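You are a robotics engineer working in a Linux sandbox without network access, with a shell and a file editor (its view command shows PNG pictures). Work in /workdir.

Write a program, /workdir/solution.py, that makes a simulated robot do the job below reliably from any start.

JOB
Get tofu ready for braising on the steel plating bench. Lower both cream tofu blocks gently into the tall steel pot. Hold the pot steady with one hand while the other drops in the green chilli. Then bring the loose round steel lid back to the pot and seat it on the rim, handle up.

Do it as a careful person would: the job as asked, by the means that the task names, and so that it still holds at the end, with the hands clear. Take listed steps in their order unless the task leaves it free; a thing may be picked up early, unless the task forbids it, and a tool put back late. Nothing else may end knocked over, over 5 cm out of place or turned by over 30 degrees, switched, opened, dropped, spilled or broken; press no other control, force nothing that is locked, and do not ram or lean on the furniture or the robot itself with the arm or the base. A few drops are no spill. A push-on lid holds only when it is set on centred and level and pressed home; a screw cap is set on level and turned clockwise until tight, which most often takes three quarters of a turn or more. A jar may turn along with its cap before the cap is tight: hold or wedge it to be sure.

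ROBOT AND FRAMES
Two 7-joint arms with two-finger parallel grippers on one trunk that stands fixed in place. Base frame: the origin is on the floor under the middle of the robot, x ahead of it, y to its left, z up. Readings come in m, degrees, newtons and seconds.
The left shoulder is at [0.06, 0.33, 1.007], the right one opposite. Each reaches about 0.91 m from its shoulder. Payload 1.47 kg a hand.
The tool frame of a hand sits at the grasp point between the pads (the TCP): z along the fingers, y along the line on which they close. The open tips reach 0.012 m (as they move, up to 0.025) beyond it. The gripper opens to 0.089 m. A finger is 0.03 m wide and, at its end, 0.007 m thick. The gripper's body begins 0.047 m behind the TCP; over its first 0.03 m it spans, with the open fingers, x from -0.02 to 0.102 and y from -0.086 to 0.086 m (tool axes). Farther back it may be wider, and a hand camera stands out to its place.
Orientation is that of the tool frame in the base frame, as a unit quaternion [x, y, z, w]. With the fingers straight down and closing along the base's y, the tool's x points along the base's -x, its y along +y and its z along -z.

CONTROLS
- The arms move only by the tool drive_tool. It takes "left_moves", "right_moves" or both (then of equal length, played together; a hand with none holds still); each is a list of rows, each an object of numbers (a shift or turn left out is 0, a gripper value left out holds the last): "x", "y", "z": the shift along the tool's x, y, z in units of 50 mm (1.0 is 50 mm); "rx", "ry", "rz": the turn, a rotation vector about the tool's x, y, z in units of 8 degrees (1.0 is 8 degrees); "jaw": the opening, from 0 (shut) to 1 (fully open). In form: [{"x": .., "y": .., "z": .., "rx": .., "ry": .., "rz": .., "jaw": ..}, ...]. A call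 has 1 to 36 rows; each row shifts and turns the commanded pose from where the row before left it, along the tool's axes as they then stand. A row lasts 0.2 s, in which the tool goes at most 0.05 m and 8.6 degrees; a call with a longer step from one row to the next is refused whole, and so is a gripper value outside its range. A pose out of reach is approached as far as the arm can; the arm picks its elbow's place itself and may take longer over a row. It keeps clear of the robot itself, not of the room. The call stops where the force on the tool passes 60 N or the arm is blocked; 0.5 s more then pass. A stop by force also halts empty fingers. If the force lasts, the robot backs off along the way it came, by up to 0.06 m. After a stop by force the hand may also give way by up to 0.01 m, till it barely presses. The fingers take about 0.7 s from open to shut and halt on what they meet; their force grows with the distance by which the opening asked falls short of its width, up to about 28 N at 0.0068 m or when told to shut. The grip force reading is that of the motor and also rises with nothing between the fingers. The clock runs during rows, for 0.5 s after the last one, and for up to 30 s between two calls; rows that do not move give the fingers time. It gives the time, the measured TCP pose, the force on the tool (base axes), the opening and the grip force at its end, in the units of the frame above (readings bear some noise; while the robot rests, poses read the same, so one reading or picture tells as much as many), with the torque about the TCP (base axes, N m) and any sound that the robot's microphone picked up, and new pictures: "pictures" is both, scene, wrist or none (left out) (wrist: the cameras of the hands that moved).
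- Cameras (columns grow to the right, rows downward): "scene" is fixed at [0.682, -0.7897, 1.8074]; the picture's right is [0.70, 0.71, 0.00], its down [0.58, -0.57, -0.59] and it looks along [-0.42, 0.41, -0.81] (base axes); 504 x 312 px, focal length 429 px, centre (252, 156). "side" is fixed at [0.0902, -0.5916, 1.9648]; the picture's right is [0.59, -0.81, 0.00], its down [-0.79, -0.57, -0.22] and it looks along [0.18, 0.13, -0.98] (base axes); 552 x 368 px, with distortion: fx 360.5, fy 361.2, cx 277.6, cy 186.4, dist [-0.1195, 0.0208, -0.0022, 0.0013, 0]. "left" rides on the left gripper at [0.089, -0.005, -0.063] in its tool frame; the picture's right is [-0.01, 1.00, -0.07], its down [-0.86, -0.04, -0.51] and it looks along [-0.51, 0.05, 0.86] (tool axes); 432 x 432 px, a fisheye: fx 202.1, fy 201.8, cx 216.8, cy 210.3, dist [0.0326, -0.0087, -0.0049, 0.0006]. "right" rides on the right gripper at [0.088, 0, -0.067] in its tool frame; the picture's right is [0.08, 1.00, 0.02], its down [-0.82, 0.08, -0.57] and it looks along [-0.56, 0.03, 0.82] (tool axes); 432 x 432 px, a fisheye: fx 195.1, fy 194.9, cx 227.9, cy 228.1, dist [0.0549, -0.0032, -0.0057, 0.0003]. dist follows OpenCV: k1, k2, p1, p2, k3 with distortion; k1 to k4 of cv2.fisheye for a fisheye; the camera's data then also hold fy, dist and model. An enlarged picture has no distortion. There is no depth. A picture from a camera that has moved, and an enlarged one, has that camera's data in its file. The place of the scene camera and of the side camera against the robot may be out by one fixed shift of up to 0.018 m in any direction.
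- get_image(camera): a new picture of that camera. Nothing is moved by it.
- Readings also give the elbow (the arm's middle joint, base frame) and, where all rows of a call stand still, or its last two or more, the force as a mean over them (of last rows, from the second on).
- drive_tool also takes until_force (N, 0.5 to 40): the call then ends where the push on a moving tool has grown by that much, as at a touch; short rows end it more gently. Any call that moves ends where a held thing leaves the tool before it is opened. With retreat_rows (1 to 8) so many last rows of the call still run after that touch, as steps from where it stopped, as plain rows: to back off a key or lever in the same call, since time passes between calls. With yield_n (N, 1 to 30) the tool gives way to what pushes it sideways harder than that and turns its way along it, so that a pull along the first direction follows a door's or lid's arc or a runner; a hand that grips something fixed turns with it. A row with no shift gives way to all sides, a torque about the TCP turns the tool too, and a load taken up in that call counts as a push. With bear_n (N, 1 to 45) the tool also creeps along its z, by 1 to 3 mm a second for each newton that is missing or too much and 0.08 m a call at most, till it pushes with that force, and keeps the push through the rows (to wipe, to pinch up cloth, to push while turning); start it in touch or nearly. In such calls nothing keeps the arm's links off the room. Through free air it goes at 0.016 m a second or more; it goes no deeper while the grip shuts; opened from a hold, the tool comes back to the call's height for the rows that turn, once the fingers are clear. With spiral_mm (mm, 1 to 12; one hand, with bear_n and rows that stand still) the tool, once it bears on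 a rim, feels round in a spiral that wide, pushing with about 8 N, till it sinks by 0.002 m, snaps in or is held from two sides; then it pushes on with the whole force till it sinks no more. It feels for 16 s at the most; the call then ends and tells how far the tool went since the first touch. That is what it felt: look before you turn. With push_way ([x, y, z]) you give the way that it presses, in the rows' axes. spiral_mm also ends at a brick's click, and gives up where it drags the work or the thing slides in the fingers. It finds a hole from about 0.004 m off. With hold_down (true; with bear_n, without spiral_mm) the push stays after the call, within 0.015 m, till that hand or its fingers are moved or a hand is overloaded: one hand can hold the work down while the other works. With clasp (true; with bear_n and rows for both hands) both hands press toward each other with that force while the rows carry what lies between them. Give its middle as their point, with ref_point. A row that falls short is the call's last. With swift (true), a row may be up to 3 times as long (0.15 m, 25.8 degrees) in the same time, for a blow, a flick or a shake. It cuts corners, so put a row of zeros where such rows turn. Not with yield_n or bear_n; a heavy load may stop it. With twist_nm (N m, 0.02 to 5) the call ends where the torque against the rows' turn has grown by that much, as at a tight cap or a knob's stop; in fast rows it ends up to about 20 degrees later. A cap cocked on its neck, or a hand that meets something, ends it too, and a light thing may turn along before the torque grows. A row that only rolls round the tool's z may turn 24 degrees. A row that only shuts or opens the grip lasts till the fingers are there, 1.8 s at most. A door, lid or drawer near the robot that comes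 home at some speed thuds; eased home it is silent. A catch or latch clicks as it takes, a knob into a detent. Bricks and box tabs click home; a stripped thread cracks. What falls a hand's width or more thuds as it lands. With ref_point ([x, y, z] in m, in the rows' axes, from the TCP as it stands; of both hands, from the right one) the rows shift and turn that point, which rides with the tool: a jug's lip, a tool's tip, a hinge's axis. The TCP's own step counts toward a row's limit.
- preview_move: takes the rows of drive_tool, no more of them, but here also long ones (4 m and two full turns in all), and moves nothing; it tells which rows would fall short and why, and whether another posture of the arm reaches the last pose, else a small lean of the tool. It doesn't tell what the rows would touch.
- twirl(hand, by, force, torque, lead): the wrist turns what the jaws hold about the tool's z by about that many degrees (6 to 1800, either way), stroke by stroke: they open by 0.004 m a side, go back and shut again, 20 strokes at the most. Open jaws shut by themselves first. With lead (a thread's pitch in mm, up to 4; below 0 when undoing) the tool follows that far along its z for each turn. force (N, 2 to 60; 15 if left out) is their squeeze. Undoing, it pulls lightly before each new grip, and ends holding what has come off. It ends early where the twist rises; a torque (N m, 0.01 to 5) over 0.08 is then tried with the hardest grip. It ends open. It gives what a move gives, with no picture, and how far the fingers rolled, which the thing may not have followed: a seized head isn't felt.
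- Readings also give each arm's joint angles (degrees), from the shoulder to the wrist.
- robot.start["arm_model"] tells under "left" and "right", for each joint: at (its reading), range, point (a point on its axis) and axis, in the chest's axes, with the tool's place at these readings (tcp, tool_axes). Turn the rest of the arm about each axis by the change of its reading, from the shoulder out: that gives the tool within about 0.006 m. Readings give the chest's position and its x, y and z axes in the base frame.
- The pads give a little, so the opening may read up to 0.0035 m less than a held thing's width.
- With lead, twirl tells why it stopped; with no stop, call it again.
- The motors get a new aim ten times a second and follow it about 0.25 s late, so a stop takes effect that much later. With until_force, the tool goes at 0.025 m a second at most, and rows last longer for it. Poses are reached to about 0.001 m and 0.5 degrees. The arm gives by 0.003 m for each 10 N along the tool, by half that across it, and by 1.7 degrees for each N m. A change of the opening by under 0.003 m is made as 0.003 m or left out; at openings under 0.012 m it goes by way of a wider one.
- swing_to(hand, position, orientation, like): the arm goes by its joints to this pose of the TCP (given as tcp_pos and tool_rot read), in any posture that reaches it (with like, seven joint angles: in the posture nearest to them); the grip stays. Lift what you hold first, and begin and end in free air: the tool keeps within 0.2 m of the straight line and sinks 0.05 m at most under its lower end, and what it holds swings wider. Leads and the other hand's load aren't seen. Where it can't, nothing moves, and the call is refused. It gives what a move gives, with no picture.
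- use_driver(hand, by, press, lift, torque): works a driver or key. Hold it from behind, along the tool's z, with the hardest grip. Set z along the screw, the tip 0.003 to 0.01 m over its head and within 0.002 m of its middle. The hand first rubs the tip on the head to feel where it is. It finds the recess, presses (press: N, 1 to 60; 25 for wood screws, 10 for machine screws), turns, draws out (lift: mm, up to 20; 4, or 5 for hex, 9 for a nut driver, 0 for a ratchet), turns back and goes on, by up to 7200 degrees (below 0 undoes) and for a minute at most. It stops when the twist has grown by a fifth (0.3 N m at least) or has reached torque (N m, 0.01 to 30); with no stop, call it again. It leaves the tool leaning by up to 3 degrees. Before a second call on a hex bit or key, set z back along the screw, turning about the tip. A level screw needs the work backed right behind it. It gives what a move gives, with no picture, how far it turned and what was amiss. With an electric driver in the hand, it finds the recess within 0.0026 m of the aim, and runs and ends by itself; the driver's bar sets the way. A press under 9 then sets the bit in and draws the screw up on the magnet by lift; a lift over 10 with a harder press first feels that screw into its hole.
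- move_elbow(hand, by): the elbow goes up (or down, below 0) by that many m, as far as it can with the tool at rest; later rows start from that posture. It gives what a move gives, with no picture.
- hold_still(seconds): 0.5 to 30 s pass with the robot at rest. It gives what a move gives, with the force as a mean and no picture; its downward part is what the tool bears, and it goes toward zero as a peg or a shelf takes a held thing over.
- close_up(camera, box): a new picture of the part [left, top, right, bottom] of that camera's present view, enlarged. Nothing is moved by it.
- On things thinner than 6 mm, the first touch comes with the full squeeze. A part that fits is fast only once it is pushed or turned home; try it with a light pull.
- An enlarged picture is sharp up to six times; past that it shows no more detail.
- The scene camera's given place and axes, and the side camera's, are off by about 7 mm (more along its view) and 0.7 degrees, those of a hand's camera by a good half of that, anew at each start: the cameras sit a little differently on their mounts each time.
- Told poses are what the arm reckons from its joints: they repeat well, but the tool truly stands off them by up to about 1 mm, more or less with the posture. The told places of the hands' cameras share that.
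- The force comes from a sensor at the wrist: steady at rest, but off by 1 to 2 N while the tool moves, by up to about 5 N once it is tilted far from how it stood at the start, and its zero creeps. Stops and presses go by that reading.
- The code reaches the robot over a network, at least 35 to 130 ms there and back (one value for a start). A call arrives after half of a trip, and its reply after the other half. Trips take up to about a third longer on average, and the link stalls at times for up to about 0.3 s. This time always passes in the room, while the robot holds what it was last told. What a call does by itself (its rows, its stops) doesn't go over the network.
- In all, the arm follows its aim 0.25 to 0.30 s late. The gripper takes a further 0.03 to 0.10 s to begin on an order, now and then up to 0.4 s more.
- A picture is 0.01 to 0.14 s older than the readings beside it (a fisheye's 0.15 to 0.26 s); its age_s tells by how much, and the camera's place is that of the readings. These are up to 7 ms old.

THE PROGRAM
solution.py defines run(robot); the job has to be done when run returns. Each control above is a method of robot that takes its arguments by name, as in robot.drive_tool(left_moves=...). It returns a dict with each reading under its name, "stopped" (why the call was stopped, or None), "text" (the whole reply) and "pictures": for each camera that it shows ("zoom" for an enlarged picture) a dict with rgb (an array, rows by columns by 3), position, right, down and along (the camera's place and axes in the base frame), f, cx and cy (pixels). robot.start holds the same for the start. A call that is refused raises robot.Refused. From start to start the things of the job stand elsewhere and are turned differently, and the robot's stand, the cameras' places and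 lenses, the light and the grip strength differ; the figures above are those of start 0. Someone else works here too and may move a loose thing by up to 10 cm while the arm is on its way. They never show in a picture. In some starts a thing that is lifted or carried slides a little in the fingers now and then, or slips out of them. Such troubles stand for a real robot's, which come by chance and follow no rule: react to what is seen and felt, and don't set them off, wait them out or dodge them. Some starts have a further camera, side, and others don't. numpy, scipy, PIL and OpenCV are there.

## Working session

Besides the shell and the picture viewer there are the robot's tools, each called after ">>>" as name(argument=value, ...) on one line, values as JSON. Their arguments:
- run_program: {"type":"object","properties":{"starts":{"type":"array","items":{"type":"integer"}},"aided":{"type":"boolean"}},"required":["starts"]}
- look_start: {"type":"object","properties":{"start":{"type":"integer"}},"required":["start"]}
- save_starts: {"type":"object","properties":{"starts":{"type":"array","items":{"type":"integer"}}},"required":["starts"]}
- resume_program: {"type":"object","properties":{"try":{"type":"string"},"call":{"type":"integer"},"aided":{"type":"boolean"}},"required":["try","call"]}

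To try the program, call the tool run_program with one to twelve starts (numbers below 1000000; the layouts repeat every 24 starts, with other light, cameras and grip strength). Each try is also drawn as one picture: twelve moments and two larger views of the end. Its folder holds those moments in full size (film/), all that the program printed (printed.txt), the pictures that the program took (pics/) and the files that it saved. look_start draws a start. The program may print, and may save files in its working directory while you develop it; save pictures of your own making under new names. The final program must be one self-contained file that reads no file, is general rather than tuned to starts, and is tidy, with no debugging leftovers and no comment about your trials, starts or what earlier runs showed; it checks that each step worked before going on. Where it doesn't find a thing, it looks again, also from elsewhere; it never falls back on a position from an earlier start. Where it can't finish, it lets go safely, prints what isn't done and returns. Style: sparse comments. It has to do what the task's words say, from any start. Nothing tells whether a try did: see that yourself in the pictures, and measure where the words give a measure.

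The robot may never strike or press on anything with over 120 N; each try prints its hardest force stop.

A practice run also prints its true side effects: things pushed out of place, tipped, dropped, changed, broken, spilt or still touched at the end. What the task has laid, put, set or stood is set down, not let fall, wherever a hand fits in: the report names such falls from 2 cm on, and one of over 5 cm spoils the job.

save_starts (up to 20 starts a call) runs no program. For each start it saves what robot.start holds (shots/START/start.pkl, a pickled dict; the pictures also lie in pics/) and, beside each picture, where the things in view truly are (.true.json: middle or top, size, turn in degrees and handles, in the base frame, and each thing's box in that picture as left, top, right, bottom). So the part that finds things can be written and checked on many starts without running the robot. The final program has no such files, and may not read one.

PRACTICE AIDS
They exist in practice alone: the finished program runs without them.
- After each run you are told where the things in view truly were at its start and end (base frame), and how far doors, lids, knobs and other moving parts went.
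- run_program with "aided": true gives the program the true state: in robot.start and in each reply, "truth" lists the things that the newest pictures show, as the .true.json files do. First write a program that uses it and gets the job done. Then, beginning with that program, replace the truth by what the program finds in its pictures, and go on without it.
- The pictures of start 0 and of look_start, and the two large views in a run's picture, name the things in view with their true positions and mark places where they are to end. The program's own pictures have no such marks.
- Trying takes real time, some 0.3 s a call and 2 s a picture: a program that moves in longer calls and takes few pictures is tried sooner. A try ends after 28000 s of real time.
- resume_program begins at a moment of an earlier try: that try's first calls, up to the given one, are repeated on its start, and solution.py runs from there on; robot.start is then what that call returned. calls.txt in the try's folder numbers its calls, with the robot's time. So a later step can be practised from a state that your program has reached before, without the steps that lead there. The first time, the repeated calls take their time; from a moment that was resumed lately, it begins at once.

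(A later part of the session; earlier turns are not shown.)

```bash
cd /workdir && cat src/74_tofu.py src/90_run.py; sed -n 1,207p src/30_things.py
```

```text
# ---------------------------------------------------------------- the tofu

SQUEEZES = np.arange(0.0035, 0.013, 0.001)
POT_TILT, POT_OFFSET = 10, 0.022


def tipping_grips(block):
    """Slanted grips on a flat block's width, from which it can be turned onto its end."""
    yaw, tilt, ahead = choices([0, 180], [50, 45, 55, 40, -30, -22], [0.002, -0.007, 0.011])
    tips = (np.sign(tilt) * ahead)[:, None] * heading(yaw) + np.outer(low_tips(tilt), UP)
    width = block.size[1] * block.scale
    return fingertips(tips, pointing_down(yaw, tilt), width), 30 * np.abs(ahead - 0.002) + 0.4 * (tilt < 0), width


def plain_grips(block, lengthwise):
    yaw, tilt, roll, ahead = choices([90 * lengthwise, 180 + 90 * lengthwise], [0, 15, 30, -15], [0, 10, -10],
                                     [0, 0.01, -0.01, 0.02, -0.02])
    width = block.size[0 if lengthwise else 1] * block.scale
    tips = ahead[:, None] * heading(yaw) + np.outer(low_tips(tilt, roll, width + 0.014), UP)
    cost = 40 * np.abs(ahead) + np.abs(tilt) / 100 + np.abs(roll) / 15 + 0.2 * lengthwise
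    return fingertips(tips, pointing_down(yaw, tilt, roll), width), cost, width


def top_grips(block):
    """Grips on the top of an upright block's thin sides."""
    yaw = np.array([0, 180])
    width = block.size[1] * block.scale
    tips = -0.006 * (block.size == Block.ON_END) * heading(yaw) + (block.size[2] * block.scale - 0.019) * UP
    return fingertips(tips, pointing_down(yaw, POT_TILT), width), np.zeros(2), width


def plan_place(room, block, grip, size):
    """The best places to put the block down in that attitude, such that its next grip fits there."""
    arm, obstacles = room.near, room.near.obstacles(block)
    hold = inv(block.pose) @ grip.pose
    if size != block.size:
        upright = turn(np.pi / 2 * UP) @ turn([0, np.copysign(np.pi / 2, hold[0, 2]), 0])
        hold = frame(size[2] * block.scale / 2 * UP, upright) @ frame(-block.size[2] * block.scale / 2 * UP) @ hold
    after = replace(block, size=size)
    nexts, next_costs, width = tipping_grips(after) if size == Block.FLAT else top_grips(after)
    nexts = nexts[next_costs == 0][::2] if size == Block.FLAT else nexts
    spots = room.spots(block.foot, 0.35, 0.05, [block])
    k, yaw = choices(np.arange(len(spots)), np.arange(0, 360, 15))
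    stands = frame(spots[k], turn(np.outer(np.radians(yaw), UP)))
    poses = stands @ hold
    cost = (2 * norm(spots[k] - block.foot) + tight(room.free(spots[k], [block]), 0.05, 0.08)
            + np.abs(wrap(azimuth(poses[:, :3, 1]) - azimuth(grip.pose[:3, 1]))) / 300)
    found = ranked(cost, in_turn(
        lambda some: arm.penalty(poses[some], grip.opening, obstacles),
        lambda some: np.min([arm.penalty(stands[some] @ pose, width + 0.014, obstacles) for pose in nexts], axis=0)))
    found = list(itertools.islice(found, 30))[::5]
    afters = [replace(after, foot=spots[k[best]], yaw=yaw[best]) for _, best in found]
    return found and (grip.cost + found[0][0], grip, [after.pose @ hold for after in afters], afters)


def rearrange(room, block, reluctance):
    """Stands a flat block on its end or, where the hand has no room for that, moves it to a better place."""
    arm, plans = room.near, []
    flat = block.size == Block.FLAT
    if flat:
        for grip in itertools.islice(grips(arm, block, *tipping_grips(block)), 4):
            plans += filter(None, [plan_place(room, block, grip, Block.ON_END)])
            if plans and plans[-1][0] < grip.cost + 1:
                break
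    if not plans or min(plan[0] for plan in plans) > reluctance:
        families = [plain_grips(block, False), plain_grips(block, True)]
        options = heapq.merge(*[grips(arm, block, *family) for family in families], key=lambda grip: grip.cost)
        moves = filter(None, (plan_place(room, block, grip, block.size) for grip in itertools.islice(options, 3)))
        plans += [(cost + reluctance - 1, *rest) for cost, *rest in itertools.islice(moves, 1)]
    _, grip, poses, afters = few(sorted(plans, key=lambda plan: plan[0]), 1, "take the tofu")[0]
    pick(room, block, grip, grip.width - SQUEEZES)
    lift(arm)
    block.become(afters[set_down(arm, poses, grip.opening)])


def lower(room, block, taken):
    """Lowers an upright block onto the pot's floor, away from the places already taken."""
    arm, pot = room.near, room.pot
    grip, = few(grips(arm, block, *top_grips(block)), 1, "take the tofu")
    pick(room, block, grip, grip.width - SQUEEZES)
    lift(arm)
    blocked = []

    def plan():
        yaw = np.arange(0, 360, 10)
        poses = frame(pot.rim + POT_OFFSET * heading(yaw), pointing_down(yaw, POT_TILT))
        poses[:, 2, 3] += pot.foot[2] + Pot.FLOOR - carried(poses[0], arm.load)[:, 2].min()
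        cost = arm.penalty(poses, arm.gap, arm.obstacles(pot), 0.2)
        for place in taken:
            cost = cost + tight(np.abs(wrap(yaw - azimuth(place) - pot.yaw)), 110, 200)
        for way in blocked:
            cost = cost + (np.abs(wrap(yaw - way)) < 15)
        order = np.argsort(cost if taken else cost + np.minimum(np.roll(cost, 18), 2))
        return few(poses[order[np.isfinite(cost[order])]], 6, "reach into the pot")

    for attempt in range(3):
        pose = hover_over_pot(room, plan)
        hover = arm.pose
        arm.feel(raised(pose, -0.008), 1.5)
        arm.check_grip()
        if arm.pose[2, 3] < pose[2, 3] + 0.018 or attempt == 2:
            break
        blocked.append(azimuth(pose[:3, 0]))
        arm.move(hover, 0.02)
    if arm.pose[2, 3] > pot.rim[2] - 0.02:
        raise Trouble("the tofu doesn't go into the pot")
    let_go(arm, grip.width + 0.004, pot.rim[2] + 0.06 - arm.pose[2, 3])


def tofu_into_pot(room):
    pot, tongs = room.pot, room.tongs
    taken, tries = [], collections.Counter()

    def one_more(view):
        inside = [block for block, score in find(Block(), [view], pot.place(Pot.FLOOR * UP), 0.06) if score > 0.55]
        taken[:] = [pot.local(block.foot) for block in inside] or [pot.local(room.blocks[0].foot)]
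        return len(inside) + len(room.blocks) > 2

    room.blocks.sort(key=lambda block: -tongs.distance(block.middle) if tongs else 0)
    for _ in range(24):
        block = room.blocks[0]
        with recovering(room):
            if landed_in_pot(room, block, one_more):
                room.blocks.remove(block)
                if room.blocks:
                    continue
                restore(room, tongs, carry_tongs, 0.03)
                return restore(room, pot, slide_pot, 0.018)
            views = room.locate(block)
            if tongs and tongs.distance(block.middle) < 0.1 and not room.spot(tongs, views, 0.06):
                room.locate(tongs)
            depth, _, entry, _ = skewer(tongs, block) if tongs else (-1, 0, 0, 0)
            at_tip = entry > Tongs.TIP
            caught = depth > 0 and not tries[block, "strip"] if at_tip else depth > -0.005
            if caught:
                room.homes.setdefault(tongs, tongs.pose)
            if caught and depth < 0.006 and not at_tip and tries[block, "nudge"] <= tries[block, "strip"]:
                nudge_tongs(room, block)
                tries[block, "nudge"] += 1
            elif caught:
                if tries[block, "strip"] == 3:
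                    raise Hopeless("a tofu block is stuck fast on the tongs")
                plan = best_strip(room, block)
                if plan:
                    strip(room, block, *plan[1:])
                    tries[block, "strip"] += 1
                else:
                    make_way(room, block)
            elif block.size == Block.FLAT:
                tries[block, "move"] += 1
                rearrange(room, block, 1.0 + tries[block, "move"])
            else:
                lower(room, block, taken)
    raise Trouble("every try went wrong")


def run(robot):
    room = Room(robot)
    steps = [("both tofu blocks into the pot", tofu_into_pot),
             ("the chilli into the held pot", chilli_into_pot),
             ("the lid onto the pot", lid_onto_pot)]
    try:
        room.survey()
        while steps:
            steps[0][1](room)
            steps.pop(0)
    except (Trouble, robot.Refused) as trouble:
        print(f"Stopped, since {trouble}. Not done: {'; '.join(name for name, _ in steps)}.")
    clear_hands(room)
    with contextlib.suppress(Trouble):
        room.near.park()

# ---------------------------------------------------------------- the things

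BUSY, CREAM, GREEN, RED, LIGHT = range(2, 7)


def line(a, b, step=0.004):
    """Points along a line, each with the line's direction."""
    a, b = np.array(a, float), np.array(b, float)
    n = max(2, round(norm(b - a) / step))
    return np.c_[a + np.outer((np.arange(n) + 0.5) / n, b - a), np.tile(unit(b - a), (n, 1))]


def circle(radius, z, n=72):
    angles = np.arange(n) * 360 / n
    return np.c_[radius * heading(angles) + z * UP, heading(angles + 90)]


def rectangle(x, y, z):
    corners = [(x, y, z), (-x, y, z), (-x, -y, z), (x, -y, z)]
    return np.vstack([line(corners[i - 1], corners[i]) for i in range(4)])


def rod_distance(points, a, b):
    a, b = np.asarray(a), np.asarray(b)
    t = np.clip(((points - a) * (b - a)).sum(-1) / norm(b - a)**2, 0, 1)
    return norm(points - a - t[..., None] * (b - a))


@dataclass(eq=False)
class Thing:
    """Something that stands on foot. Its outline and patches (layer, weight, points) say how it looks."""
    foot: np.ndarray = None
    yaw: float = 0.0
    scale: float = 1.0
    PERIOD, TURN_STEP = 180, 10

    @property
    def axes(self):
        return turn(np.radians(self.yaw) * UP)

    @property
    def pose(self):
        return frame(self.foot, self.axes)

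    @property
    def middle(self):
        return self.place(self.outline()[:, :3].mean(0))

    def become(self, other):
        vars(self).update(vars(other), yaw=self.yaw + wrap(other.yaw - self.yaw, self.PERIOD))

    def place(self, local):
        return self.foot + self.scale * np.asarray(local) @ self.axes.T

    def local(self, points):
        return (points - self.foot) @ self.axes / self.scale

    def distance(self, points):
        return self.shape(self.local(points)) * self.scale

    def body(self):
        """Points that stand for the thing while it is carried."""
        top = self.outline()[::3, :3]
        return self.place(np.vstack([top, top * [1, 1, 0]]))

    def kinds(self):
        return [self]

    def parts(self):
        """Pieces of the outline that each have to show."""
        return [self.outline()]


class Pot(Thing):
    NAME, SURE = "pot", 0.38
    RADIUS, BORE, HEIGHT, FLOOR = 0.078, 0.0745, 0.18, 0.006
    EAR = np.array([0.118, 0.040, 0.145])

    @property
    def rim(self):
        return self.place(self.HEIGHT * UP)

    def outline(self):
        x, y, z = self.EAR
        parts = [circle(0.073, self.HEIGHT), circle(0.080, self.HEIGHT)]
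        for s, d in itertools.product((1, -1), (0.0045, -0.0045)):
            parts += [line((s * x + d, -y, z), (s * x + d, y, z), 0.006)]
            parts += [line((s * 0.085, k * y + d, z), (s * x, k * y + d, z), 0.006) for k in (1, -1)]
        return np.vstack(parts)

    def patches(self):
        return []

    def shape(self, q):
        r = np.hypot(q[..., 0], q[..., 1])
        return np.minimum(box_distance(np.stack([r, q[..., 2]], -1), [-1, 0], [self.RADIUS + 0.002, self.HEIGHT]),
                          box_distance(np.abs(q), -1, self.EAR + 0.005))

    def hides(self, eye, points):
        """Whether the pot stands between the eye and points outside it."""
        a, d = points[..., :2] - self.foot[:2], eye[:2] - points[..., :2]
        top = (self.rim[2] - points[..., 2]) / np.maximum(eye[2] - points[..., 2], 1e-6)
        t = np.clip(-(a * d).sum(-1) / ((d * d).sum(-1) + 1e-12), 0, np.clip(top, 0, 1))
        ear = (self.foot[2] + self.EAR[2] - points[..., 2:]) / np.maximum(eye[2] - points[..., 2:], 1e-6)
        at_ear = np.abs((a + ear * d) @ self.axes[:2, :2]) < self.EAR[:2] + 0.012
        return (norm(a + t[..., None] * d) < self.RADIUS + 0.008) | at_ear.all(-1)


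class OpenPot(Pot):
    """The pot as its wall and wire handles, for hands that work in it or on it."""

    def shape(self, q):
        q, r = np.abs(q), np.hypot(q[..., 0], q[..., 1])
        wire = np.minimum(rod_distance(q, self.EAR * [1, 0, 1], self.EAR), rod_distance(q, self.EAR * [0.6, 1, 1], self.EAR))
        return np.minimum(box_distance(np.stack([r, q[..., 2]], -1), [self.BORE, 0], [self.RADIUS, self.HEIGHT]), wire - 0.005)


class Lid(Thing):
    NAME, SURE = "lid", 0.5
    RADIUS, BAR, BAR_HEIGHT = 0.082, 0.040, 0.035

    def parts(self):
        bar = [line((-self.BAR, y, self.BAR_HEIGHT), (self.BAR, y, self.BAR_HEIGHT), 0.0025) for y in (0.004, -0.004)]
        return [circle(self.RADIUS, 0.003), np.vstack(bar)]

    def outline(self):
        return np.vstack(self.parts())

    def patches(self):
        return [(BUSY, -0.4, circle(0.066, 0.003, 24))]

    def shape(self, q):
        r = np.hypot(q[..., 0], q[..., 1])
        return np.minimum(box_distance(np.stack([r, q[..., 2]], -1), [-1, -1], [self.RADIUS, 0.005]),
                          box_distance(np.abs(q), -1, [self.BAR + 0.005, 0.005, self.BAR_HEIGHT + 0.005]))


@dataclass(eq=False)
class Block(Thing):
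    NAME, SURE = "tofu block", 0.8
    FLAT, ON_EDGE, ON_END = (0.068, 0.048, 0.030), (0.068, 0.030, 0.048), (0.048, 0.030, 0.068)
    size: tuple = FLAT

    def kinds(self):
        return [replace(self, size=size) for size in (self.FLAT, self.ON_EDGE, self.ON_END)]

    def outline(self):
        x, y, z = self.size
        return rectangle(x / 2, y / 2, z)

    def patches(self):
        x, y, z = self.size
        inside = np.vstack([rectangle(x / 2 - d, y / 2 - d, z) for d in (0.007, 0.012)])
        return [(CREAM, 0.4, inside), (CREAM, -0.3, rectangle(x / 2 + 0.02, y / 2 + 0.02, z / 2)), (BUSY, -0.6, inside)]

    def shape(self, q):
        x, y, z = self.size
        return box_distance(q, [-x / 2, -y / 2, 0], [x / 2, y / 2, z])


class Chilli(Thing):
    """Its stalk points along x."""
    NAME, SURE, PERIOD = "chilli", 1.05, 360
    LENGTH, RADIUS = 0.123, 0.009
    PROFILE = np.array([(-0.056, 0.002), (-0.030, 0.0055), (0.0, 0.0075), (0.025, 0.0085), (0.044, 0.007)])

    def outline(self):
        return np.vstack([line((a[0], s * a[1], self.RADIUS), (b[0], s * b[1], self.RADIUS))
                          for a, b in zip(self.PROFILE, self.PROFILE[1:]) for s in (1, -1)])

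    def patches(self):
        z = self.RADIUS
        inside = np.vstack([line((-0.058, 0, z), (0.058, 0, z)), self.outline() * [1, 0.5, 1, 1, 1, 1]])
        around = self.outline()
        around[:, 1] += 0.006 * np.sign(around[:, 1])
        ends = [line((s * 0.066, 0, z), (s * 0.078, 0, z), 0.002) for s in (1, -1)]
        return [(GREEN, 1.0, inside), (GREEN, -1.0, np.vstack([around] + ends))]

    def shape(self, q):
        return rod_distance(q, (-0.054, 0, self.RADIUS), (0.054, 0, self.RADIUS)) - self.RADIUS


class Tongs(Thing):
    """Its foot is under the hinge, and the arms open along x."""
    NAME, SURE, PERIOD, TURN_STEP = "tongs", 0.92, 360, 3
    SHAFT, TIP, LENGTH, MIDDLE = 0.175, 0.255, 0.272, 0.015

    @classmethod
    def arm(cls, x, side, out=0.0):
        return xyz(x, side * (0.0047 + 0.110 * x + out), cls.MIDDLE)

    def outline(self):
        return np.vstack([line(self.arm(0.03, s, d), self.arm(0.26, s, d), 0.008)
                          for s in (1, -1) for d in (0.004, -0.004)])

    def patches(self):
        def along(spans, out=0.0):
            return np.vstack([line(self.arm(a, s, out), self.arm(b, s, out)) for s in (1, -1) for a, b in spans])
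        return [(RED, 1.0, along([(0.028, 0.17), (0.22, 0.264)])), (RED, -0.8, along([(0.03, 0.26)], 0.018)),
                (RED, -0.3, along([(0.175, 0.214), (0.272, 0.29)]))]

    def shape(self, q):
        across = np.abs(q[..., 1]) - 0.0047 - 0.110 * np.clip(q[..., 0], 0, self.LENGTH)
        return box_distance(np.stack([q[..., 0], across, q[..., 2]], -1),
                            [-0.025, -0.003, 0], [self.LENGTH + 0.004, 0.003, 2 * self.MIDDLE])
```

```bash
cd /workdir
cat dev/x_all.py dev/x_var.py dev/hooks.py dev/build.sh; cat runs/096_start120/printed.txt | cut -c1-300; cat runs/096_start142/printed.txt | cut -c1-300
```

```text
def _run(robot):
    Room.snap = lambda s, *a: [None, None]; Room.agrees = lambda s, *a: True; Room.glance = lambda s, *a: False
    room = cached_room(robot); near, tongs = room.near, room.tongs
    block, first = sorted(room.blocks, key=lambda b: tongs.distance(b.middle)); F = []; S = {}
    g = next(heapq.merge(*[grips(near, first, *plain_grips(first, w)) for w in (0, 1)], key=lambda g: g.cost))
    pick(room, first, g, g.width - SQUEEZES[3:]); lift(near)
    near.travel(*[frame(room.pot.rim + 0.07 * UP, pointing_down(y, 10)) for y in azimuth(near.pose[:3, 0]) * np.array([1, .5, 0])]); let_go(near, g.opening); room.blocks = [block]
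    def note(r, x, room, *a, **k):
        if 'push_off' in _where(): F.append('%.0f' % norm(near.read('ft_force')))
    def begin(arm, path): S.update(ahead=unit(-path[0, :3, 0] * [1, 1, 0]), end=path[-3, :3, 3]); F.append('t%.0f' % np.degrees(np.arcsin(path[0, 2, 0])))
    _wrap(Room, 'call', None, note); _wrap(globals(), 'push_off', begin)
    room.homes[tongs] = tongs.pose
    try: strip(room, block, *best_strip(room, block)[1:])
    except Trouble as e: F.append(str(e))
    near.travel(*few(room.lookouts(block.foot, 0.3, 0, 15), 9, '')[::2])
    t = min(truth(robot, 'tofu block'), key=lambda t: norm(np.array(t['centre']) - block.foot))
    c = np.array(t['centre']); k = np.array(t['corners']); d = c - S['end']; h = S['ahead']
    _print(' '.join(F), 'landed %.3f %.3f' % (d @ h, d @ np.cross(UP, h)), 'sides', (1000 * norm(k - np.roll(k, 1, 0))).round(), 'top %.3f' % (t['top_z'] - room.height))
    shot(room, c, (near.name,), half=0.065)

def truth(robot, name): return [t for t in robot.get_image(camera='right')['truth'] if t['name'] == name]
def report(room, hold, end):
    near = room.near
    along = unit((end - hold)[:3, 3])
    near.jaw(0.036)
    with contextlib.suppress(Trouble): near.move(raised(near.pose, 0.08), 0.02)
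    t = min(truth(room.robot, 'tofu block'), key=lambda t: norm(np.array(t['centre']) - end[:3, 3]))
    c = np.array(t['centre']); k = np.array(t['corners']); d = c - end[:3, 3]; h = unit(along * [1, 1, 0])
    _print('landed %.3f %.3f' % (d @ h, d @ np.cross(UP, h)), 'sides', (1000 * norm(k - np.roll(k, 1, 0))).round(), 'top', t['top_z'])
    R = pointing_down(azimuth(end[:3, 0]), 15)
    with contextlib.suppress(Trouble): near.follow([frame(c + 0.25 * UP - R @ [0.088, 0, -0.065], R)])
    shot(room, c, half=0.065)
def _run(robot):
    room = Room(robot); near, far = room.near, room.far
    hold = near.pose
    r = pickle.load(open('/workdir/runs/040_start3/rec.pkl','rb'))
    end = next(path[-1] for name, q, path, _ in r['follows'] if name == 'right' and norm(path[-1][:3,3]-[0.51,-0.197,0.85]) < 0.01)
    variant(room, hold, end)
    report(room, hold, end)
P = []; V = {}
def shot(room, target, cams=('right',), half=0.045):
    robot = room.robot
    for cam in cams:
        if True: V[cam] = View(robot.get_image(camera=cam)['pictures'][cam])
        v = V[cam]; c = v.project(target); r = max(v.f[0] * half / norm(target - v.position), 20)
        c = np.clip(c, r, np.array(v.rgb.shape[1::-1]) - r)
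        im = robot.close_up(camera=cam, box=[int(c[0] - r), int(c[1] - r), int(c[0] + r), int(c[1] + r)])['pictures']['zoom']['rgb']
        h, w = im.shape[:2]; im = im[:, (w - h) // 2:(w + h) // 2]
        P.append(cv2.resize(im, (230, 230))); n = len(cams)
        if len(P) % n == 0: cv2.imwrite('strip.png', np.vstack([np.hstack(P[i::n]) for i in range(n)])[..., ::-1])

# ---- dev hooks
import pickle, sys, time, traceback
LOG = open("log.txt", "w", buffering=1)
REC = dict(follows=[], snaps=[])
def log(*a): LOG.write(' '.join(map(str, a)) + '\n')
np.set_printoptions(precision=4, suppress=True, linewidth=200)
def _wrap(owner, name, before=None, after=None):
    f = owner[name] if isinstance(owner, dict) else getattr(owner, name)
    def g(*a, **k):
        x = before(*a, **k) if before else None
        r = f(*a, **k)
        if after: after(r, x, *a, **k)
        return r
    if isinstance(owner, dict): owner[name] = g
    else: setattr(owner, name, g)
def _where(): return '/'.join(f.name for f in traceback.extract_stack()[:-2] if len(f.name) > 1 and f.name[0] not in '_<' and f.name != 'follow').split('run/')[-1].split('/', 1)[-1]
N = [0]
def _call(r, x, room, control, **k):
    N[0] += 1; REC['room'] = room
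    h = k.get('hand') or ('left' if 'left_moves' in k else 'right' if 'right_moves' in k else None)
    if 'truth' in r and control == 'get_image':
        log('   truth', [(t['name'].split()[-1], t['centre'], t.get('top_z') or t.get('yaw')) for t in r['truth'] if t['name'] in ('tofu block', 'soup pot', 'tongs', 'chilli', 'pot lid')])
    for line in r.get('text', '').splitlines():
        if 'sound' in line.lower() or 'heard' in line.lower(): log('   SOUND', line[:100])
    if h:
        log('%d %.0fs %s %s%s F%s g%.1f/%.1f q%s %s' % (N[0], r['clock'], _where(), h[0], [round(v, 4) for v in r[h + '_tcp_pos']], r[h + '_ft_force'], 1000 * r[h + '_finger_gap'], r[h + '_finger_force'],
            [int(v) for v in r[h + '_joint angles']], (r['stopped'] or '').split('): ')[-1].split(';')[0].replace('the force on the tool changed by as much as was asked', 'TOUCH')))
_wrap(Room, 'call', None, _call)
_wrap(Arm, 'follow', lambda s, *a, **k: s.read('joint angles'), lambda r, q, s, path, *a, **k: r or REC['follows'].append((s.name, q, np.array(path), s.read('joint angles'))))
def _snap(r, x, room, *a):
    log('   snap', len(REC['snaps']), _where())
    REC['snaps'].append(dict(where=_where(), tool=room.near.pose, gap=room.near.gap, load=room.near.load, mount=room.mount, height=room.height, truth=room.latest.get('truth'),
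        things=[(type(t).__name__, dict(vars(t))) for t in room.things() + list(room.near.held) if isinstance(t, Thing)],
        pics=[dict(rgb=v.rgb, model=v.model, dist=v.dist, f=v.f[0], fy=v.f[1], cx=v.c[0] + .5, cy=v.c[1] + .5, position=v.told[0], right=v.told[1][:, 0], down=v.told[1][:, 1], along=v.told[1][:, 2]) for v in r]))
_wrap(Room, 'snap', None, _snap)
def _s(t, s): return '%s y%.0f%s =%.2f' % (t.foot, t.yaw, ' h%.0f' % (1000 * t.size[2]) if isinstance(t, Block) else '', s)
_wrap(globals(), 'find', None, lambda r, x, t, *a, **k: 'rise' in k or log('   find', t.NAME, ' | '.join(_s(*p) for p in r[:3])))
_wrap(globals(), 'fit', None, lambda r, x, t, *a, **k: _where().split('/')[-1] in ('find', 'pot_guesses', 'glance') or log('   fit', t.NAME, _s(*r), 'd', (1000 * (r[0].foot - t.foot)).round(1), 's%.3f' % r[0].scale))
_wrap(globals(), 'calibrate', None, lambda r, *a: log('   mount', (r * [1000, 1000, 1000, 57, 57, 57]).round(2)))
_wrap(globals(), 'skewer', None, lambda r, *a: log('   skewer', np.array(r)))
_wrap(Arm, 'route', None, lambda r, *a: r is None and log('   NOROUTE'))
_print = print
SAID = []
def print(x):
    log('!!!', x); SAID.append(x)
    if len(SAID) < 5 or not x.startswith('Trying'): _print(x.replace('Trying again, since the', '%d:' % N[0]))
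_run = run
def run(robot):
    try:
        _run(robot)
    except BaseException:
        log(traceback.format_exc()[-900:]); print(traceback.format_exc().splitlines()[-1])
    finally:
        room = REC.pop('room', None); REC['start'] = {k: v for k, v in robot.start.items() if k != 'pictures'}
        if room and room.bench: REC['bench'] = {k: v.astype('f4') if isinstance(v, np.ndarray) else v for k, v in vars(room.bench).items()}
        pickle.dump(REC, open('rec.pkl', 'wb')); log('cpu', time.process_time())
cd /workdir; cat src/*.py > solution.py
for f in "$@"; do cat dev/$f.py >> solution.py; done
python3 -m py_compile solution.py
t26 1 1 16 12 10 8 11 10 10 9 7 6 6 6 5 3 the fingers missed the tongs landed -0.047 0.008 sides [51. 64. 47. 68.] top 0.031
t35 1 0 5 landed 0.044 0.035 sides [66. 55. 67. 54.] top 0.065
```

```bash
cd /workdir && cat dev/lg.sh; W=150 bash dev/lg.sh 096 120 1 200 | tail -45; echo; W=150 bash dev/lg.sh 096 142 1 200 | tail -32
```

```text
# lg.sh RUN START FROM TO
grep -v "truth\|snap " /workdir/runs/$(printf %03d $1)_start$2/log.txt | awk -v a=$3 -v b=$4 '/^[0-9]/{p=($1>=a && $1<=b)} p' | sed 's/, /,/g; s/  */ /g' | cut -c1-${W:-135}
dev/lg.sh: line 2: printf: 096: invalid octal number
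grep: /workdir/runs/000_start120/log.txt: No such file or directory
dev/lg.sh: line 2: printf: 096: invalid octal number
grep: /workdir/runs/000_start142/log.txt: No such file or directory
```

```bash
cd /workdir && W=170 bash dev/lg.sh 96 120 18 200 | tail -45; echo; W=170 bash dev/lg.sh 96 142 18 200 | tail -32
```

```text
18 49s travel l[0.4975,-0.0953,0.9135] F[-0.3,-0.6,0.1] g54.7/0.0 q[15,48,6,83,70,92,-27] 
19 53s feel/move l[0.4632,-0.1443,0.9045] F[-0.3,-0.2,-0.2] g54.7/0.2 q[20,47,9,86,73,85,-29] 
20 54s jaw l[0.4631,-0.1445,0.9047] F[-0.3,-0.2,0.0] g17.9/20.8 q[20,47,9,86,73,85,-29] 
21 55s jaw r[0.4856,-0.2485,0.8938] F[-0.1,-0.5,-0.6] g9.9/0.1 q[-5,15,-3,116,39,79,-137] 
22 57s push_off/move r[0.4807,-0.2346,0.8796] F[-0.1,-0.5,-0.4] g9.9/0.1 q[2,6,0,125,27,61,-124] 
23 58s push_off/move r[0.4798,-0.2352,0.8798] F[-0.1,-0.5,-0.4] g9.9/0.1 q[2,6,0,125,27,61,-124] 
24 59s push_off r[0.5275,-0.3661,0.8512] F[-5.9,14.6,3.2] g11.8/3.5 q[-8,20,-6,110,24,68,-137] 
25 60s push_off r[0.5312,-0.3781,0.8518] F[-4.9,10.9,1.7] g11.0/2.8 q[-8,21,-6,109,24,69,-138] 
26 61s push_off r[0.5393,-0.3966,0.8535] F[-3.8,8.7,0.9] g11.0/3.0 q[-10,22,-7,106,23,70,-138] 
27 62s push_off r[0.5386,-0.3968,0.8532] F[-3.2,7.0,0.5] g11.0/3.0 q[-10,22,-7,106,23,70,-139] 
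28 63s push_off r[0.5436,-0.4117,0.8527] F[-4.2,9.7,1.5] g11.8/3.2 q[-9,25,-10,102,24,72,-140] 
29 64s push_off r[0.5448,-0.4141,0.8523] F[-3.7,8.9,1.3] g11.8/2.6 q[-9,25,-10,102,24,72,-140] 
30 65s push_off r[0.5451,-0.4122,0.8529] F[-4.0,8.6,1.1] g11.8/3.2 q[-9,25,-9,102,23,72,-140] 
31 66s push_off r[0.545,-0.4144,0.8524] F[-3.6,8.6,1.2] g11.8/3.3 q[-9,24,-9,103,24,71,-140] 
32 66s push_off/move r[0.5427,-0.4092,0.8537] F[-3.0,6.8,0.8] g11.8/3.5 q[-9,24,-9,104,24,71,-140] 
33 67s push_off/move r[0.5388,-0.4002,0.8538] F[-2.4,5.7,0.9] g11.8/3.4 q[-9,23,-9,105,24,71,-140] 
34 68s push_off/move r[0.5383,-0.3932,0.8563] F[-2.6,5.5,0.3] g11.8/3.3 q[-8,22,-9,106,24,70,-138] 
35 69s push_off/move r[0.5344,-0.3867,0.8574] F[-2.2,5.3,0.2] g11.8/3.8 q[-7,21,-8,108,24,70,-138] 
36 70s push_off/move r[0.5316,-0.379,0.8573] F[-2.0,4.3,0.1] g11.8/3.3 q[-7,20,-8,109,24,69,-137] 
37 70s push_off/move r[0.5306,-0.3748,0.8586] F[0.4,-2.0,-2.7] g11.8/3.7 q[-7,19,-8,110,24,68,-137] 
38 72s jaw r[0.5305,-0.3738,0.8589] F[1.7,-0.7,-2.9] g35.3/0.0 q[-6,19,-8,110,24,68,-137] 
39 73s regrip/feel/move r[0.5297,-0.3729,0.8598] F[0.2,-0.7,-1.7] g35.7/0.0 q[-7,19,-8,110,24,69,-137] TOUCH
40 74s regrip/feel/move r[0.5296,-0.3727,0.8597] F[0.0,-0.5,-1.6] g35.7/0.0 q[-7,20,-7,109,25,70,-138] TOUCH
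41 75s regrip/feel/move r[0.5299,-0.3716,0.8603] F[-0.3,-1.1,-1.6] g35.7/0.1 q[-8,20,-7,108,26,71,-139] TOUCH
42 77s regrip/feel/move r[0.5303,-0.3722,0.8674] F[-0.3,-1.9,-1.8] g35.7/0.1 q[-8,20,-7,108,25,71,-138] TOUCH
43 78s regrip/feel/move r[0.5302,-0.3733,0.8744] F[-0.1,-2.2,-1.1] g36.5/1.2 q[-8,18,-7,108,24,71,-137] TOUCH
44 80s regrip/feel/move r[0.5299,-0.3736,0.8807] F[-0.1,-2.3,-0.9] g36.5/1.6 q[-7,18,-7,108,24,72,-136] TOUCH
45 81s regrip/feel/move r[0.5304,-0.3739,0.8861] F[-0.8,-1.2,-0.6] g36.5/2.5 q[-7,17,-7,108,23,72,-136] TOUCH
46 82s regrip/feel/move r[0.5301,-0.3733,0.8899] F[-0.1,-2.0,-1.2] g36.5/1.6 q[-7,16,-7,108,23,72,-135] TOUCH
47 83s regrip/feel/move r[0.5306,-0.3724,0.8902] F[-0.4,-1.0,-1.2] g36.5/1.5 q[-8,17,-7,108,23,73,-136] TOUCH
48 84s regrip/feel/move r[0.5292,-0.3717,0.8897] F[-0.3,-1.2,-1.8] g36.5/1.1 q[-8,17,-7,108,24,73,-136] TOUCH
49 86s regrip/feel/move r[0.5287,-0.3701,0.8887] F[-0.3,-0.8,-1.3] g36.5/1.3 q[-8,18,-7,107,25,74,-136] TOUCH
50 87s regrip/feel/move r[0.5287,-0.3689,0.8893] F[-0.4,-1.0,-1.3] g36.5/1.2 q[-9,18,-7,107,25,75,-137] TOUCH
51 88s regrip/feel/move r[0.5281,-0.3681,0.8888] F[-0.5,-1.6,-1.1] g36.5/1.4 q[-9,18,-6,106,26,76,-138] TOUCH
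52 89s feel/move l[0.464,-0.133,0.9085] F[-0.6,0.0,-0.8] g17.9/21.2 q[17,49,11,85,73,90,-35] TOUCH
53 91s feel/move l[0.4638,-0.1348,0.8999] F[-0.3,-0.1,-0.5] g18.2/21.0 q[16,51,11,84,74,90,-36] TOUCH
54 92s feel/move l[0.4635,-0.1362,0.8953] F[0.0,0.3,-0.5] g18.2/20.6 q[16,52,12,84,74,90,-37] TOUCH
55 94s feel/move l[0.4636,-0.1381,0.8891] F[-0.3,0.3,0.0] g18.2/21.1 q[16,53,12,83,74,90,-38] TOUCH
56 95s feel/move l[0.4631,-0.1404,0.8843] F[0.2,-0.1,0.7] g18.2/20.9 q[16,54,12,83,74,89,-39] TOUCH
57 100s travel r[0.4156,-0.2974,1.0343] F[-0.4,-0.5,0.3] g35.7/0.1 q[-24,-40,25,141,15,61,4] 
cpu 3.397862164

18 48s travel l[0.5607,-0.0047,0.9915] F[0.0,-0.6,-0.5] g54.7/0.1 q[-4,17,48,137,25,-40,36] 
19 51s feel/move l[0.6089,-0.0324,0.9698] F[0.1,-0.8,-0.4] g54.7/0.1 q[3,28,41,124,28,-39,27] 
20 52s jaw l[0.6089,-0.0324,0.9697] F[-0.1,-0.7,-0.6] g18.0/28.2 q[3,28,41,124,28,-39,27] 
21 53s jaw r[0.6058,-0.113,0.9349] F[-0.2,-0.2,-0.5] g10.0/0.1 q[-19,31,24,100,57,69,-119] 
22 56s push_off/move r[0.6091,-0.1225,0.9732] F[0.0,-0.3,-0.5] g10.0/0.1 q[-7,22,18,93,30,66,-95] 
23 57s push_off/move r[0.6105,-0.1885,0.9271] F[0.0,-0.2,-0.4] g10.0/0.1 q[-12,24,16,97,30,66,-103] 
24 59s push_off r[0.607,-0.1564,0.8815] F[0.6,-1.9,4.4] g10.0/0.4 q[-9,27,18,101,31,58,-104] 
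25 61s jaw r[0.6069,-0.1564,0.8829] F[0.5,0.2,0.0] g36.0/0.0 q[-9,27,18,101,31,58,-104] 
26 67s regrip/feel/move r[0.6049,-0.1114,0.9308] F[-0.1,0.0,-0.5] g36.0/0.0 q[-20,32,27,100,56,68,-119] 
27 68s regrip/jaw r[0.605,-0.1111,0.9308] F[0.5,-0.2,-0.7] g4.1/25.8 q[-20,32,27,100,56,68,-119] 
28 70s withdraw/jaw l[0.6091,-0.0322,0.9694] F[0.1,-0.7,-0.5] g55.3/0.0 q[4,28,41,124,28,-39,27] 
29 71s withdraw/move l[0.5618,-0.0043,0.9937] F[0.1,-0.7,-0.2] g55.3/0.0 q[-3,16,47,136,26,-39,36] 
30 76s withdraw/park/travel l[0.3293,0.3303,1.2456] F[0.2,0.3,0.2] g55.3/0.1 q[0,-28,0,96,0,112,9] 
31 77s lift/move r[0.6052,-0.111,0.9757] F[0.1,-0.2,-3.0] g4.1/25.7 q[-21,28,28,99,56,71,-115] 
32 82s set_down/travel r[0.7322,-0.1793,0.8972] F[-0.3,0.0,-1.4] g4.1/26.6 q[10,29,2,101,4,20,-9] 
33 83s set_down/feel/move r[0.7322,-0.179,0.8904] F[-0.3,0.0,0.2] g4.1/26.0 q[10,30,2,100,5,19,-10] TOUCH
34 85s set_down/feel/move r[0.7329,-0.1798,0.8744] F[-0.1,0.0,0.5] g4.1/25.6 q[9,31,2,101,5,17,-10] TOUCH
35 86s set_down/let_go/jaw r[0.7328,-0.1798,0.8747] F[0.0,-0.3,-0.4] g21.9/0.0 q[9,31,2,101,5,16,-10] 
36 87s set_down/let_go/move r[0.7334,-0.1792,0.9349] F[0.0,-0.5,-0.3] g21.9/0.2 q[10,26,2,99,4,24,-9] 
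37 90s travel r[0.5313,-0.1185,1.0379] F[-0.1,-0.4,-0.7] g21.9/0.1 q[21,-3,4,113,-6,55,21] 
cpu 3.338097356
```

```bash
cd /workdir && for s in 132 137 138 143; do cat runs/096_start$s/printed.txt | cut -c1-200; done; echo; for r in 093 095; do for d in runs/${r}_*; do echo -n "$d: "; cat $d/printed.txt | cut -c1-200; done; done; cat dev/x_rec.py dev/x_t.py dev/x_a.py dev/world.py dev/row.py; grep -n "push_off\|strip" runs/040_start0/log.txt | head -30 | cut -c1-150
```

```text
t40 0 0 0 landed 0.014 -0.026 sides [68. 48. 69. 48.] top 0.030
t26 0 0 1 landed 0.044 -0.026 sides [49. 68. 52. 69.] top 0.029
t32 1 1 8 8 9 1 landed 0.072 -0.006 sides [75. 49. 68. 48.] top 0.032
t40 1 1 1 landed -0.075 -0.028 sides [32. 71. 41. 68.] top 0.049

runs/093_start120: t39 1 4 6 5 4 6 7 7 6 2 1 landed -0.016 -0.033 sides [47. 72. 46. 67.] top 0.036
runs/093_start121: t37 1 1 landed -0.011 -0.003 sides [68. 47. 68. 49.] top 0.030
runs/093_start132: t28 0 3 4 6 6 9 10 10 9 3 0 landed -0.001 -0.029 sides [67. 48. 73. 48.] top 0.030
runs/093_start137: t35 0 6 6 9 9 11 10 11 10 5 1 landed -0.014 -0.031 sides [48. 76. 54. 74.] top 0.039
runs/093_start138: t39 1 16 10 6 4 7 7 8 7 3 2 landed -0.085 0.092 sides [81. 51. 69. 48.] top 0.033
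runs/093_start142: t31 1 4 8 10 10 12 14 14 13 7 3 landed 0.046 0.038 sides [65. 29. 70. 56.] top 0.047
runs/095_start120: t34 1 1 15 5 landed -0.041 0.087 sides [48. 69. 51. 68.] top 0.037
runs/095_start132: t34 0 0 36 16 13 9 11 0 landed -0.006 -0.027 sides [48. 71. 52. 70.] top 0.040
runs/095_start137: t40 1 0 13 10 12 11 13 13 13 12 6 4 2 landed -0.037 0.112 sides [49. 77. 45. 89.] top 0.053
runs/095_start138: t40 1 1 17 2 2 landed 0.006 0.056 sides [48. 84. 58. 68.] top 0.030
runs/095_start142: t34 1 0 31 7 2 0 landed 0.003 -0.021 sides [47. 68. 49. 68.] top 0.032
runs/095_start143: TypeError: 'NoneType' object is not subscriptable

def rec_room(robot, run, k):
    r = pickle.load(open(f'/workdir/runs/{run}/rec.pkl', 'rb')); sn = r['snaps'][k]
    room = Room(robot); room.height, room.mount = sn['height'], sn['mount']
    for name, v in sn['things']:
        t = globals()[name](**v)
        if name == 'Block': room.blocks.append(t)
        else: setattr(room, name.lower(), t)
    room.bench = Bench.__new__(Bench); vars(room.bench).update(r['bench'])
    room.near, room.far = sorted((room.near, room.far), key=lambda a: norm(a.chain.shoulder - room.pot.foot))
    return room

import os
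SRC = {156: '090', 167: '090', 166: '090', 163: '090', 161: '090', 147: '089', 152: '089', 157: '089', 162: '089', 160: '089'}
def ctx(robot):
    s = int(os.getcwd().split('start')[-1].split('_')[0]); run = '%s_start%d' % (SRC[s], s)
    r = pickle.load(open(f'/workdir/runs/{run}/rec.pkl', 'rb'))
    k = [i for i, x in enumerate(r['snaps']) if 'strip/pick' in x['where']][0]
    room = rec_room(robot, run, k); g = raised(r['snaps'][k]['tool'], -0.06)
    grip = min((f[2][-1] for f in r['follows']), key=lambda p: abs(p - g).sum())
    block = room.blocks[0]; room.blocks = []
    sk = skewer(room.tongs, block); rel = inv(room.tongs.pose) @ grip; loc = room.tongs.local(block.middle)
    room.tongs = None
    return room, room.near.pose @ inv(rel), rel, sk, loc
def fmt(v): return '(' + ','.join('%.1f' % x for x in np.atleast_1d(v)) + ')'

def _run(robot):
    room, T, rel, (depth, side, entry, end), loc = ctx(robot); near, far = room.near, room.far; F = [fmt(1000 * loc)]
    C = inv(T) @ far.pose; mid = (entry + end) / 2
    near.jaw(0.02); near.move(near.pose @ frame(-0.05 * UP), 0.015)
    tip = carried(T, Tongs.arm(Tongs.LENGTH, side)[None] * [1, 1, 0])[0]
    now = np.arcsin(-T[2, 0])
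    T2 = frame(at_height(tip, room.height + 0.002), turn((np.radians(32) - now) * T[:3, 1])) @ frame(-tip) @ T
    def fork(z, T=T2): return T @ fingertips(Tongs.arm(mid, side) * [1, 1, 0] + z * UP, pointing_down(azimuth(Tongs.arm(0, side) - Tongs.arm(1, side))), 0.012)
    near.move(fork(0.075), 0.015, gap=0.012)
    far.move(T2 @ C, 0.006)
    c = carried(T2, loc[None])[0]; cams = ('right', 'left', 'scene')
    near.move(fork(0.045), 0.01); shot(room, c, cams, 0.075)
    rest = near.read('ft_force')
    for z in (0.02, 0.005, -0.01, -0.02):
        with contextlib.suppress(Dropped): near.move(fork(z), 0.02)
        F.append(fmt((near.read('ft_force') - rest) @ T2[:3, :3]))
        if z in (0.005, -0.02): shot(room, c, cams, 0.075)
    with contextlib.suppress(Dropped): near.move(fork(0.06), 0.02)
    shot(room, c, cams, 0.075)
    _print(*F)

import pickle, os
START = int(os.getcwd().split('start')[-1])
def cached_room(robot):
    w = pickle.load(open(f'/workdir/cache/world{START % 24}.pkl', 'rb')); room = Room(robot)
    room.pot, room.lid, room.chilli, room.tongs = Pot(**w['pot']), Lid(**w['lid']), Chilli(**w['chilli']), Tongs(**w['tongs'])
    room.blocks = [Block(**b) for b in w['blocks'][:2]]; room.bench = Bench.__new__(Bench); vars(room.bench).update(w['bench'])
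    room.height = room.bench.height = next((t['centre'][2] - 0.09 for t in robot.start['truth'] if t['name'] == 'soup pot'), room.bench.height)
    for t in room.things()[1:]: t.foot = at_height(t.foot, room.height)
    room.near, room.far = sorted((room.near, room.far), key=lambda a: norm(a.chain.shoulder - room.pot.foot))
    room.far.park(); any(room.near.swing(p) for p in room.lookouts(room.blocks[0].foot, 0.46, 0, 15))
    return room
import cv2,numpy as np,glob,sys
R=[]
for n in sys.argv[1:]:
    L=[]
    for f in sorted(glob.glob(f'/workdir/runs/{n}_*/strip.png')):
        i=cv2.imread(f); i=cv2.resize(i,None,fx=.7,fy=.7,interpolation=cv2.INTER_AREA); cv2.putText(i,f.split('start')[-1].split('/')[0],(2,14),0,.5,(0,255,255)); L.append(i)
    R.append(np.hstack(L))
w=max(i.shape[1] for i in R)
cv2.imwrite('/workdir/v/a.png',np.vstack([np.pad(i,((0,0),(0,w-i.shape[1]),(0,0))) for i in R]))
191:137 283s strip/pick/travel r[0.701, -0.2959, 0.9082] F[-0.9, 0.0, 0.2] g22.1/0.0 q[43, 42, -54, 88, 40, 59, -24] 
193:   snap 22 strip/pick
195:141 285s strip/pick/move r[0.7025, -0.296, 0.8845] F[-0.6, -0.1, 0.1] g22.1/0.1 q[42, 43, -52, 89, 41, 56, -25] 
196:142 287s strip/pick/feel/move r[0.701, -0.2966, 0.8476] F[-1.1, 0.4, 0.2] g22.1/0.1 q[41, 45, -50, 91, 43, 52, -27] 
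197:143 289s strip/pick/jaw r[0.7011, -0.2962, 0.8477] F[-2.2, 0.7, 2.7] g3.9/25.9 q[41, 45, -50, 91, 43, 52, -27] 
198:144 290s strip/lift/move r[0.7009, -0.2962, 0.8929] F[-0.6, 0.5, -2.0] g3.9/25.9 q[43, 42, -53, 89, 41, 57, -25] 
199:145 298s strip/travel r[0.5845, -0.0854, 0.9383] F[2.0, 0.4, -1.5] g3.9/25.7 q[33, 36, -29, 77, 43, 91, -125] 
200:146 300s strip/move r[0.5855, -0.0858, 0.9029] F[1.8, 0.5, -1.9] g3.9/26.6 q[33, 38, -27, 79, 43, 87, -127] 
201:147 304s strip/travel l[0.5596, 0.0608, 0.9377] F[1.7, 3.9, -3.6] g54.7/0.1 q[5, 38, -2, 93, 71, 96, -24] 
202:148 309s strip/feel/move l[0.5388, 0.0042, 0.926] F[1.6, 3.9, -3.2] g54.7/0.0 q[9, 37, 0, 97, 74, 89, -26] 
203:149 310s strip/jaw l[0.539, 0.004, 0.9262] F[1.9, 3.5, -2.7] g17.9/27.8 q[9, 37, 0, 97, 74, 89, -26] 
204:150 312s strip/push_off/jaw r[0.5854, -0.0858, 0.9029] F[1.9, 0.3, 0.4] g9.9/0.1 q[33, 37, -27, 80, 43, 86, -128] 
205:151 317s strip/push_off/move r[0.663, -0.1987, 0.8537] F[2.5, 0.9, 3.0] g10.3/3.5 q[15, 57, -26, 54, 44, 96, -133] 
206:152 318s strip/push_off/jaw r[0.6623, -0.198, 0.8521] F[2.1, 0.4, 0.7] g35.7/0.0 q[15, 56, -26, 55, 44, 96, -133] 
207:153 326s strip/push_off/feel/move r[0.5858, -0.0876, 0.9022] F[2.0, 0.1, 0.5] g35.7/0.1 q[33, 38, -28, 80, 44, 87, -128] 
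208:154 327s strip/push_off/feel/move r[0.5837, -0.0842, 0.9034] F[2.2, 0.0, 0.4] g35.7/0.0 q[33, 37, -28, 80, 43, 86, -127] 
209:155 328s strip/push_off/jaw r[0.5839, -0.0841, 0.9039] F[2.3, 0.5, 0.2] g3.9/26.2 q[33, 37, -28, 80, 43, 86, -127] 
210:156 329s strip/withdraw/jaw l[0.5385, 0.0043, 0.9257] F[1.6, 4.1, -3.5] g55.2/0.0 q[9, 37, 0, 97, 74, 89, -25] 
211:157 331s strip/withdraw/move l[0.5588, 0.0598, 0.9372] F[1.8, 3.8, -3.4] g55.2/0.0 q[4, 38, -1, 93, 71, 95, -24] 
212:158 335s strip/withdraw/park/travel l[0.3297, 0.3307, 1.2456] F[-0.3, -0.1, -0.1] g55.2/0.1 q[0, -28, 0, 96, 0, 112, 9] 
213:159 336s strip/lift/move r[0.583, -0.0842, 0.949] F[2.2, 0.4, -1.1] g3.9/25.7 q[32, 35, -27, 76, 42, 91, -124] 
214:160 343s strip/set_down/travel r[0.7021, -0.2959, 0.8883] F[-0.6, 0.1, -1.0] g3.9/25.9 q[41, 42, -52, 89, 40, 56, -25] 
215:161 345s strip/set_down/feel/move r[0.7029, -0.2956, 0.855] F[-0.7, 0.2, -0.9] g3.9/26.3 q[41, 45, -50, 90, 43, 53, -27] TOUCH
216:162 346s strip/set_down/feel/move r[0.7029, -0.2955, 0.8549] F[-0.6, 0.1, -0.2] g3.9/25.2 q[41, 45, -50, 90, 43, 53, -27] TOUCH
217:163 347s strip/set_down/feel/move r[0.7029, -0.2955, 0.855] F[-0.5, -0.1, -0.1] g3.9/26.2 q[41, 45, -50, 90, 43, 53, -26] TOUCH
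218:164 348s strip/set_down/feel/move r[0.703, -0.2957, 0.8549] F[0.2, -0.2, 0.1] g3.9/26.1 q[41, 45, -50, 90, 43, 53, -26] TOUCH
219:165 349s strip/set_down/feel/move r[0.7027, -0.2957, 0.8548] F[0.4, -0.1, -0.3] g3.9/26.2 q[41, 45, -50, 90, 43, 53, -26] TOUCH
220:166 350s strip/set_down/let_go/jaw r[0.7027, -0.2957, 0.8548] F[-0.5, -0.2, 0.0] g22.1/0.1 q[40, 45, -50, 90, 43, 54, -27] 
221:167 352s strip/set_down/let_go/move r[0.7018, -0.2954, 0.9152] F[-0.6, -0.1, -0.2] g22.1/0.0 q[41, 40, -52, 87, 38, 60, -23] 
```

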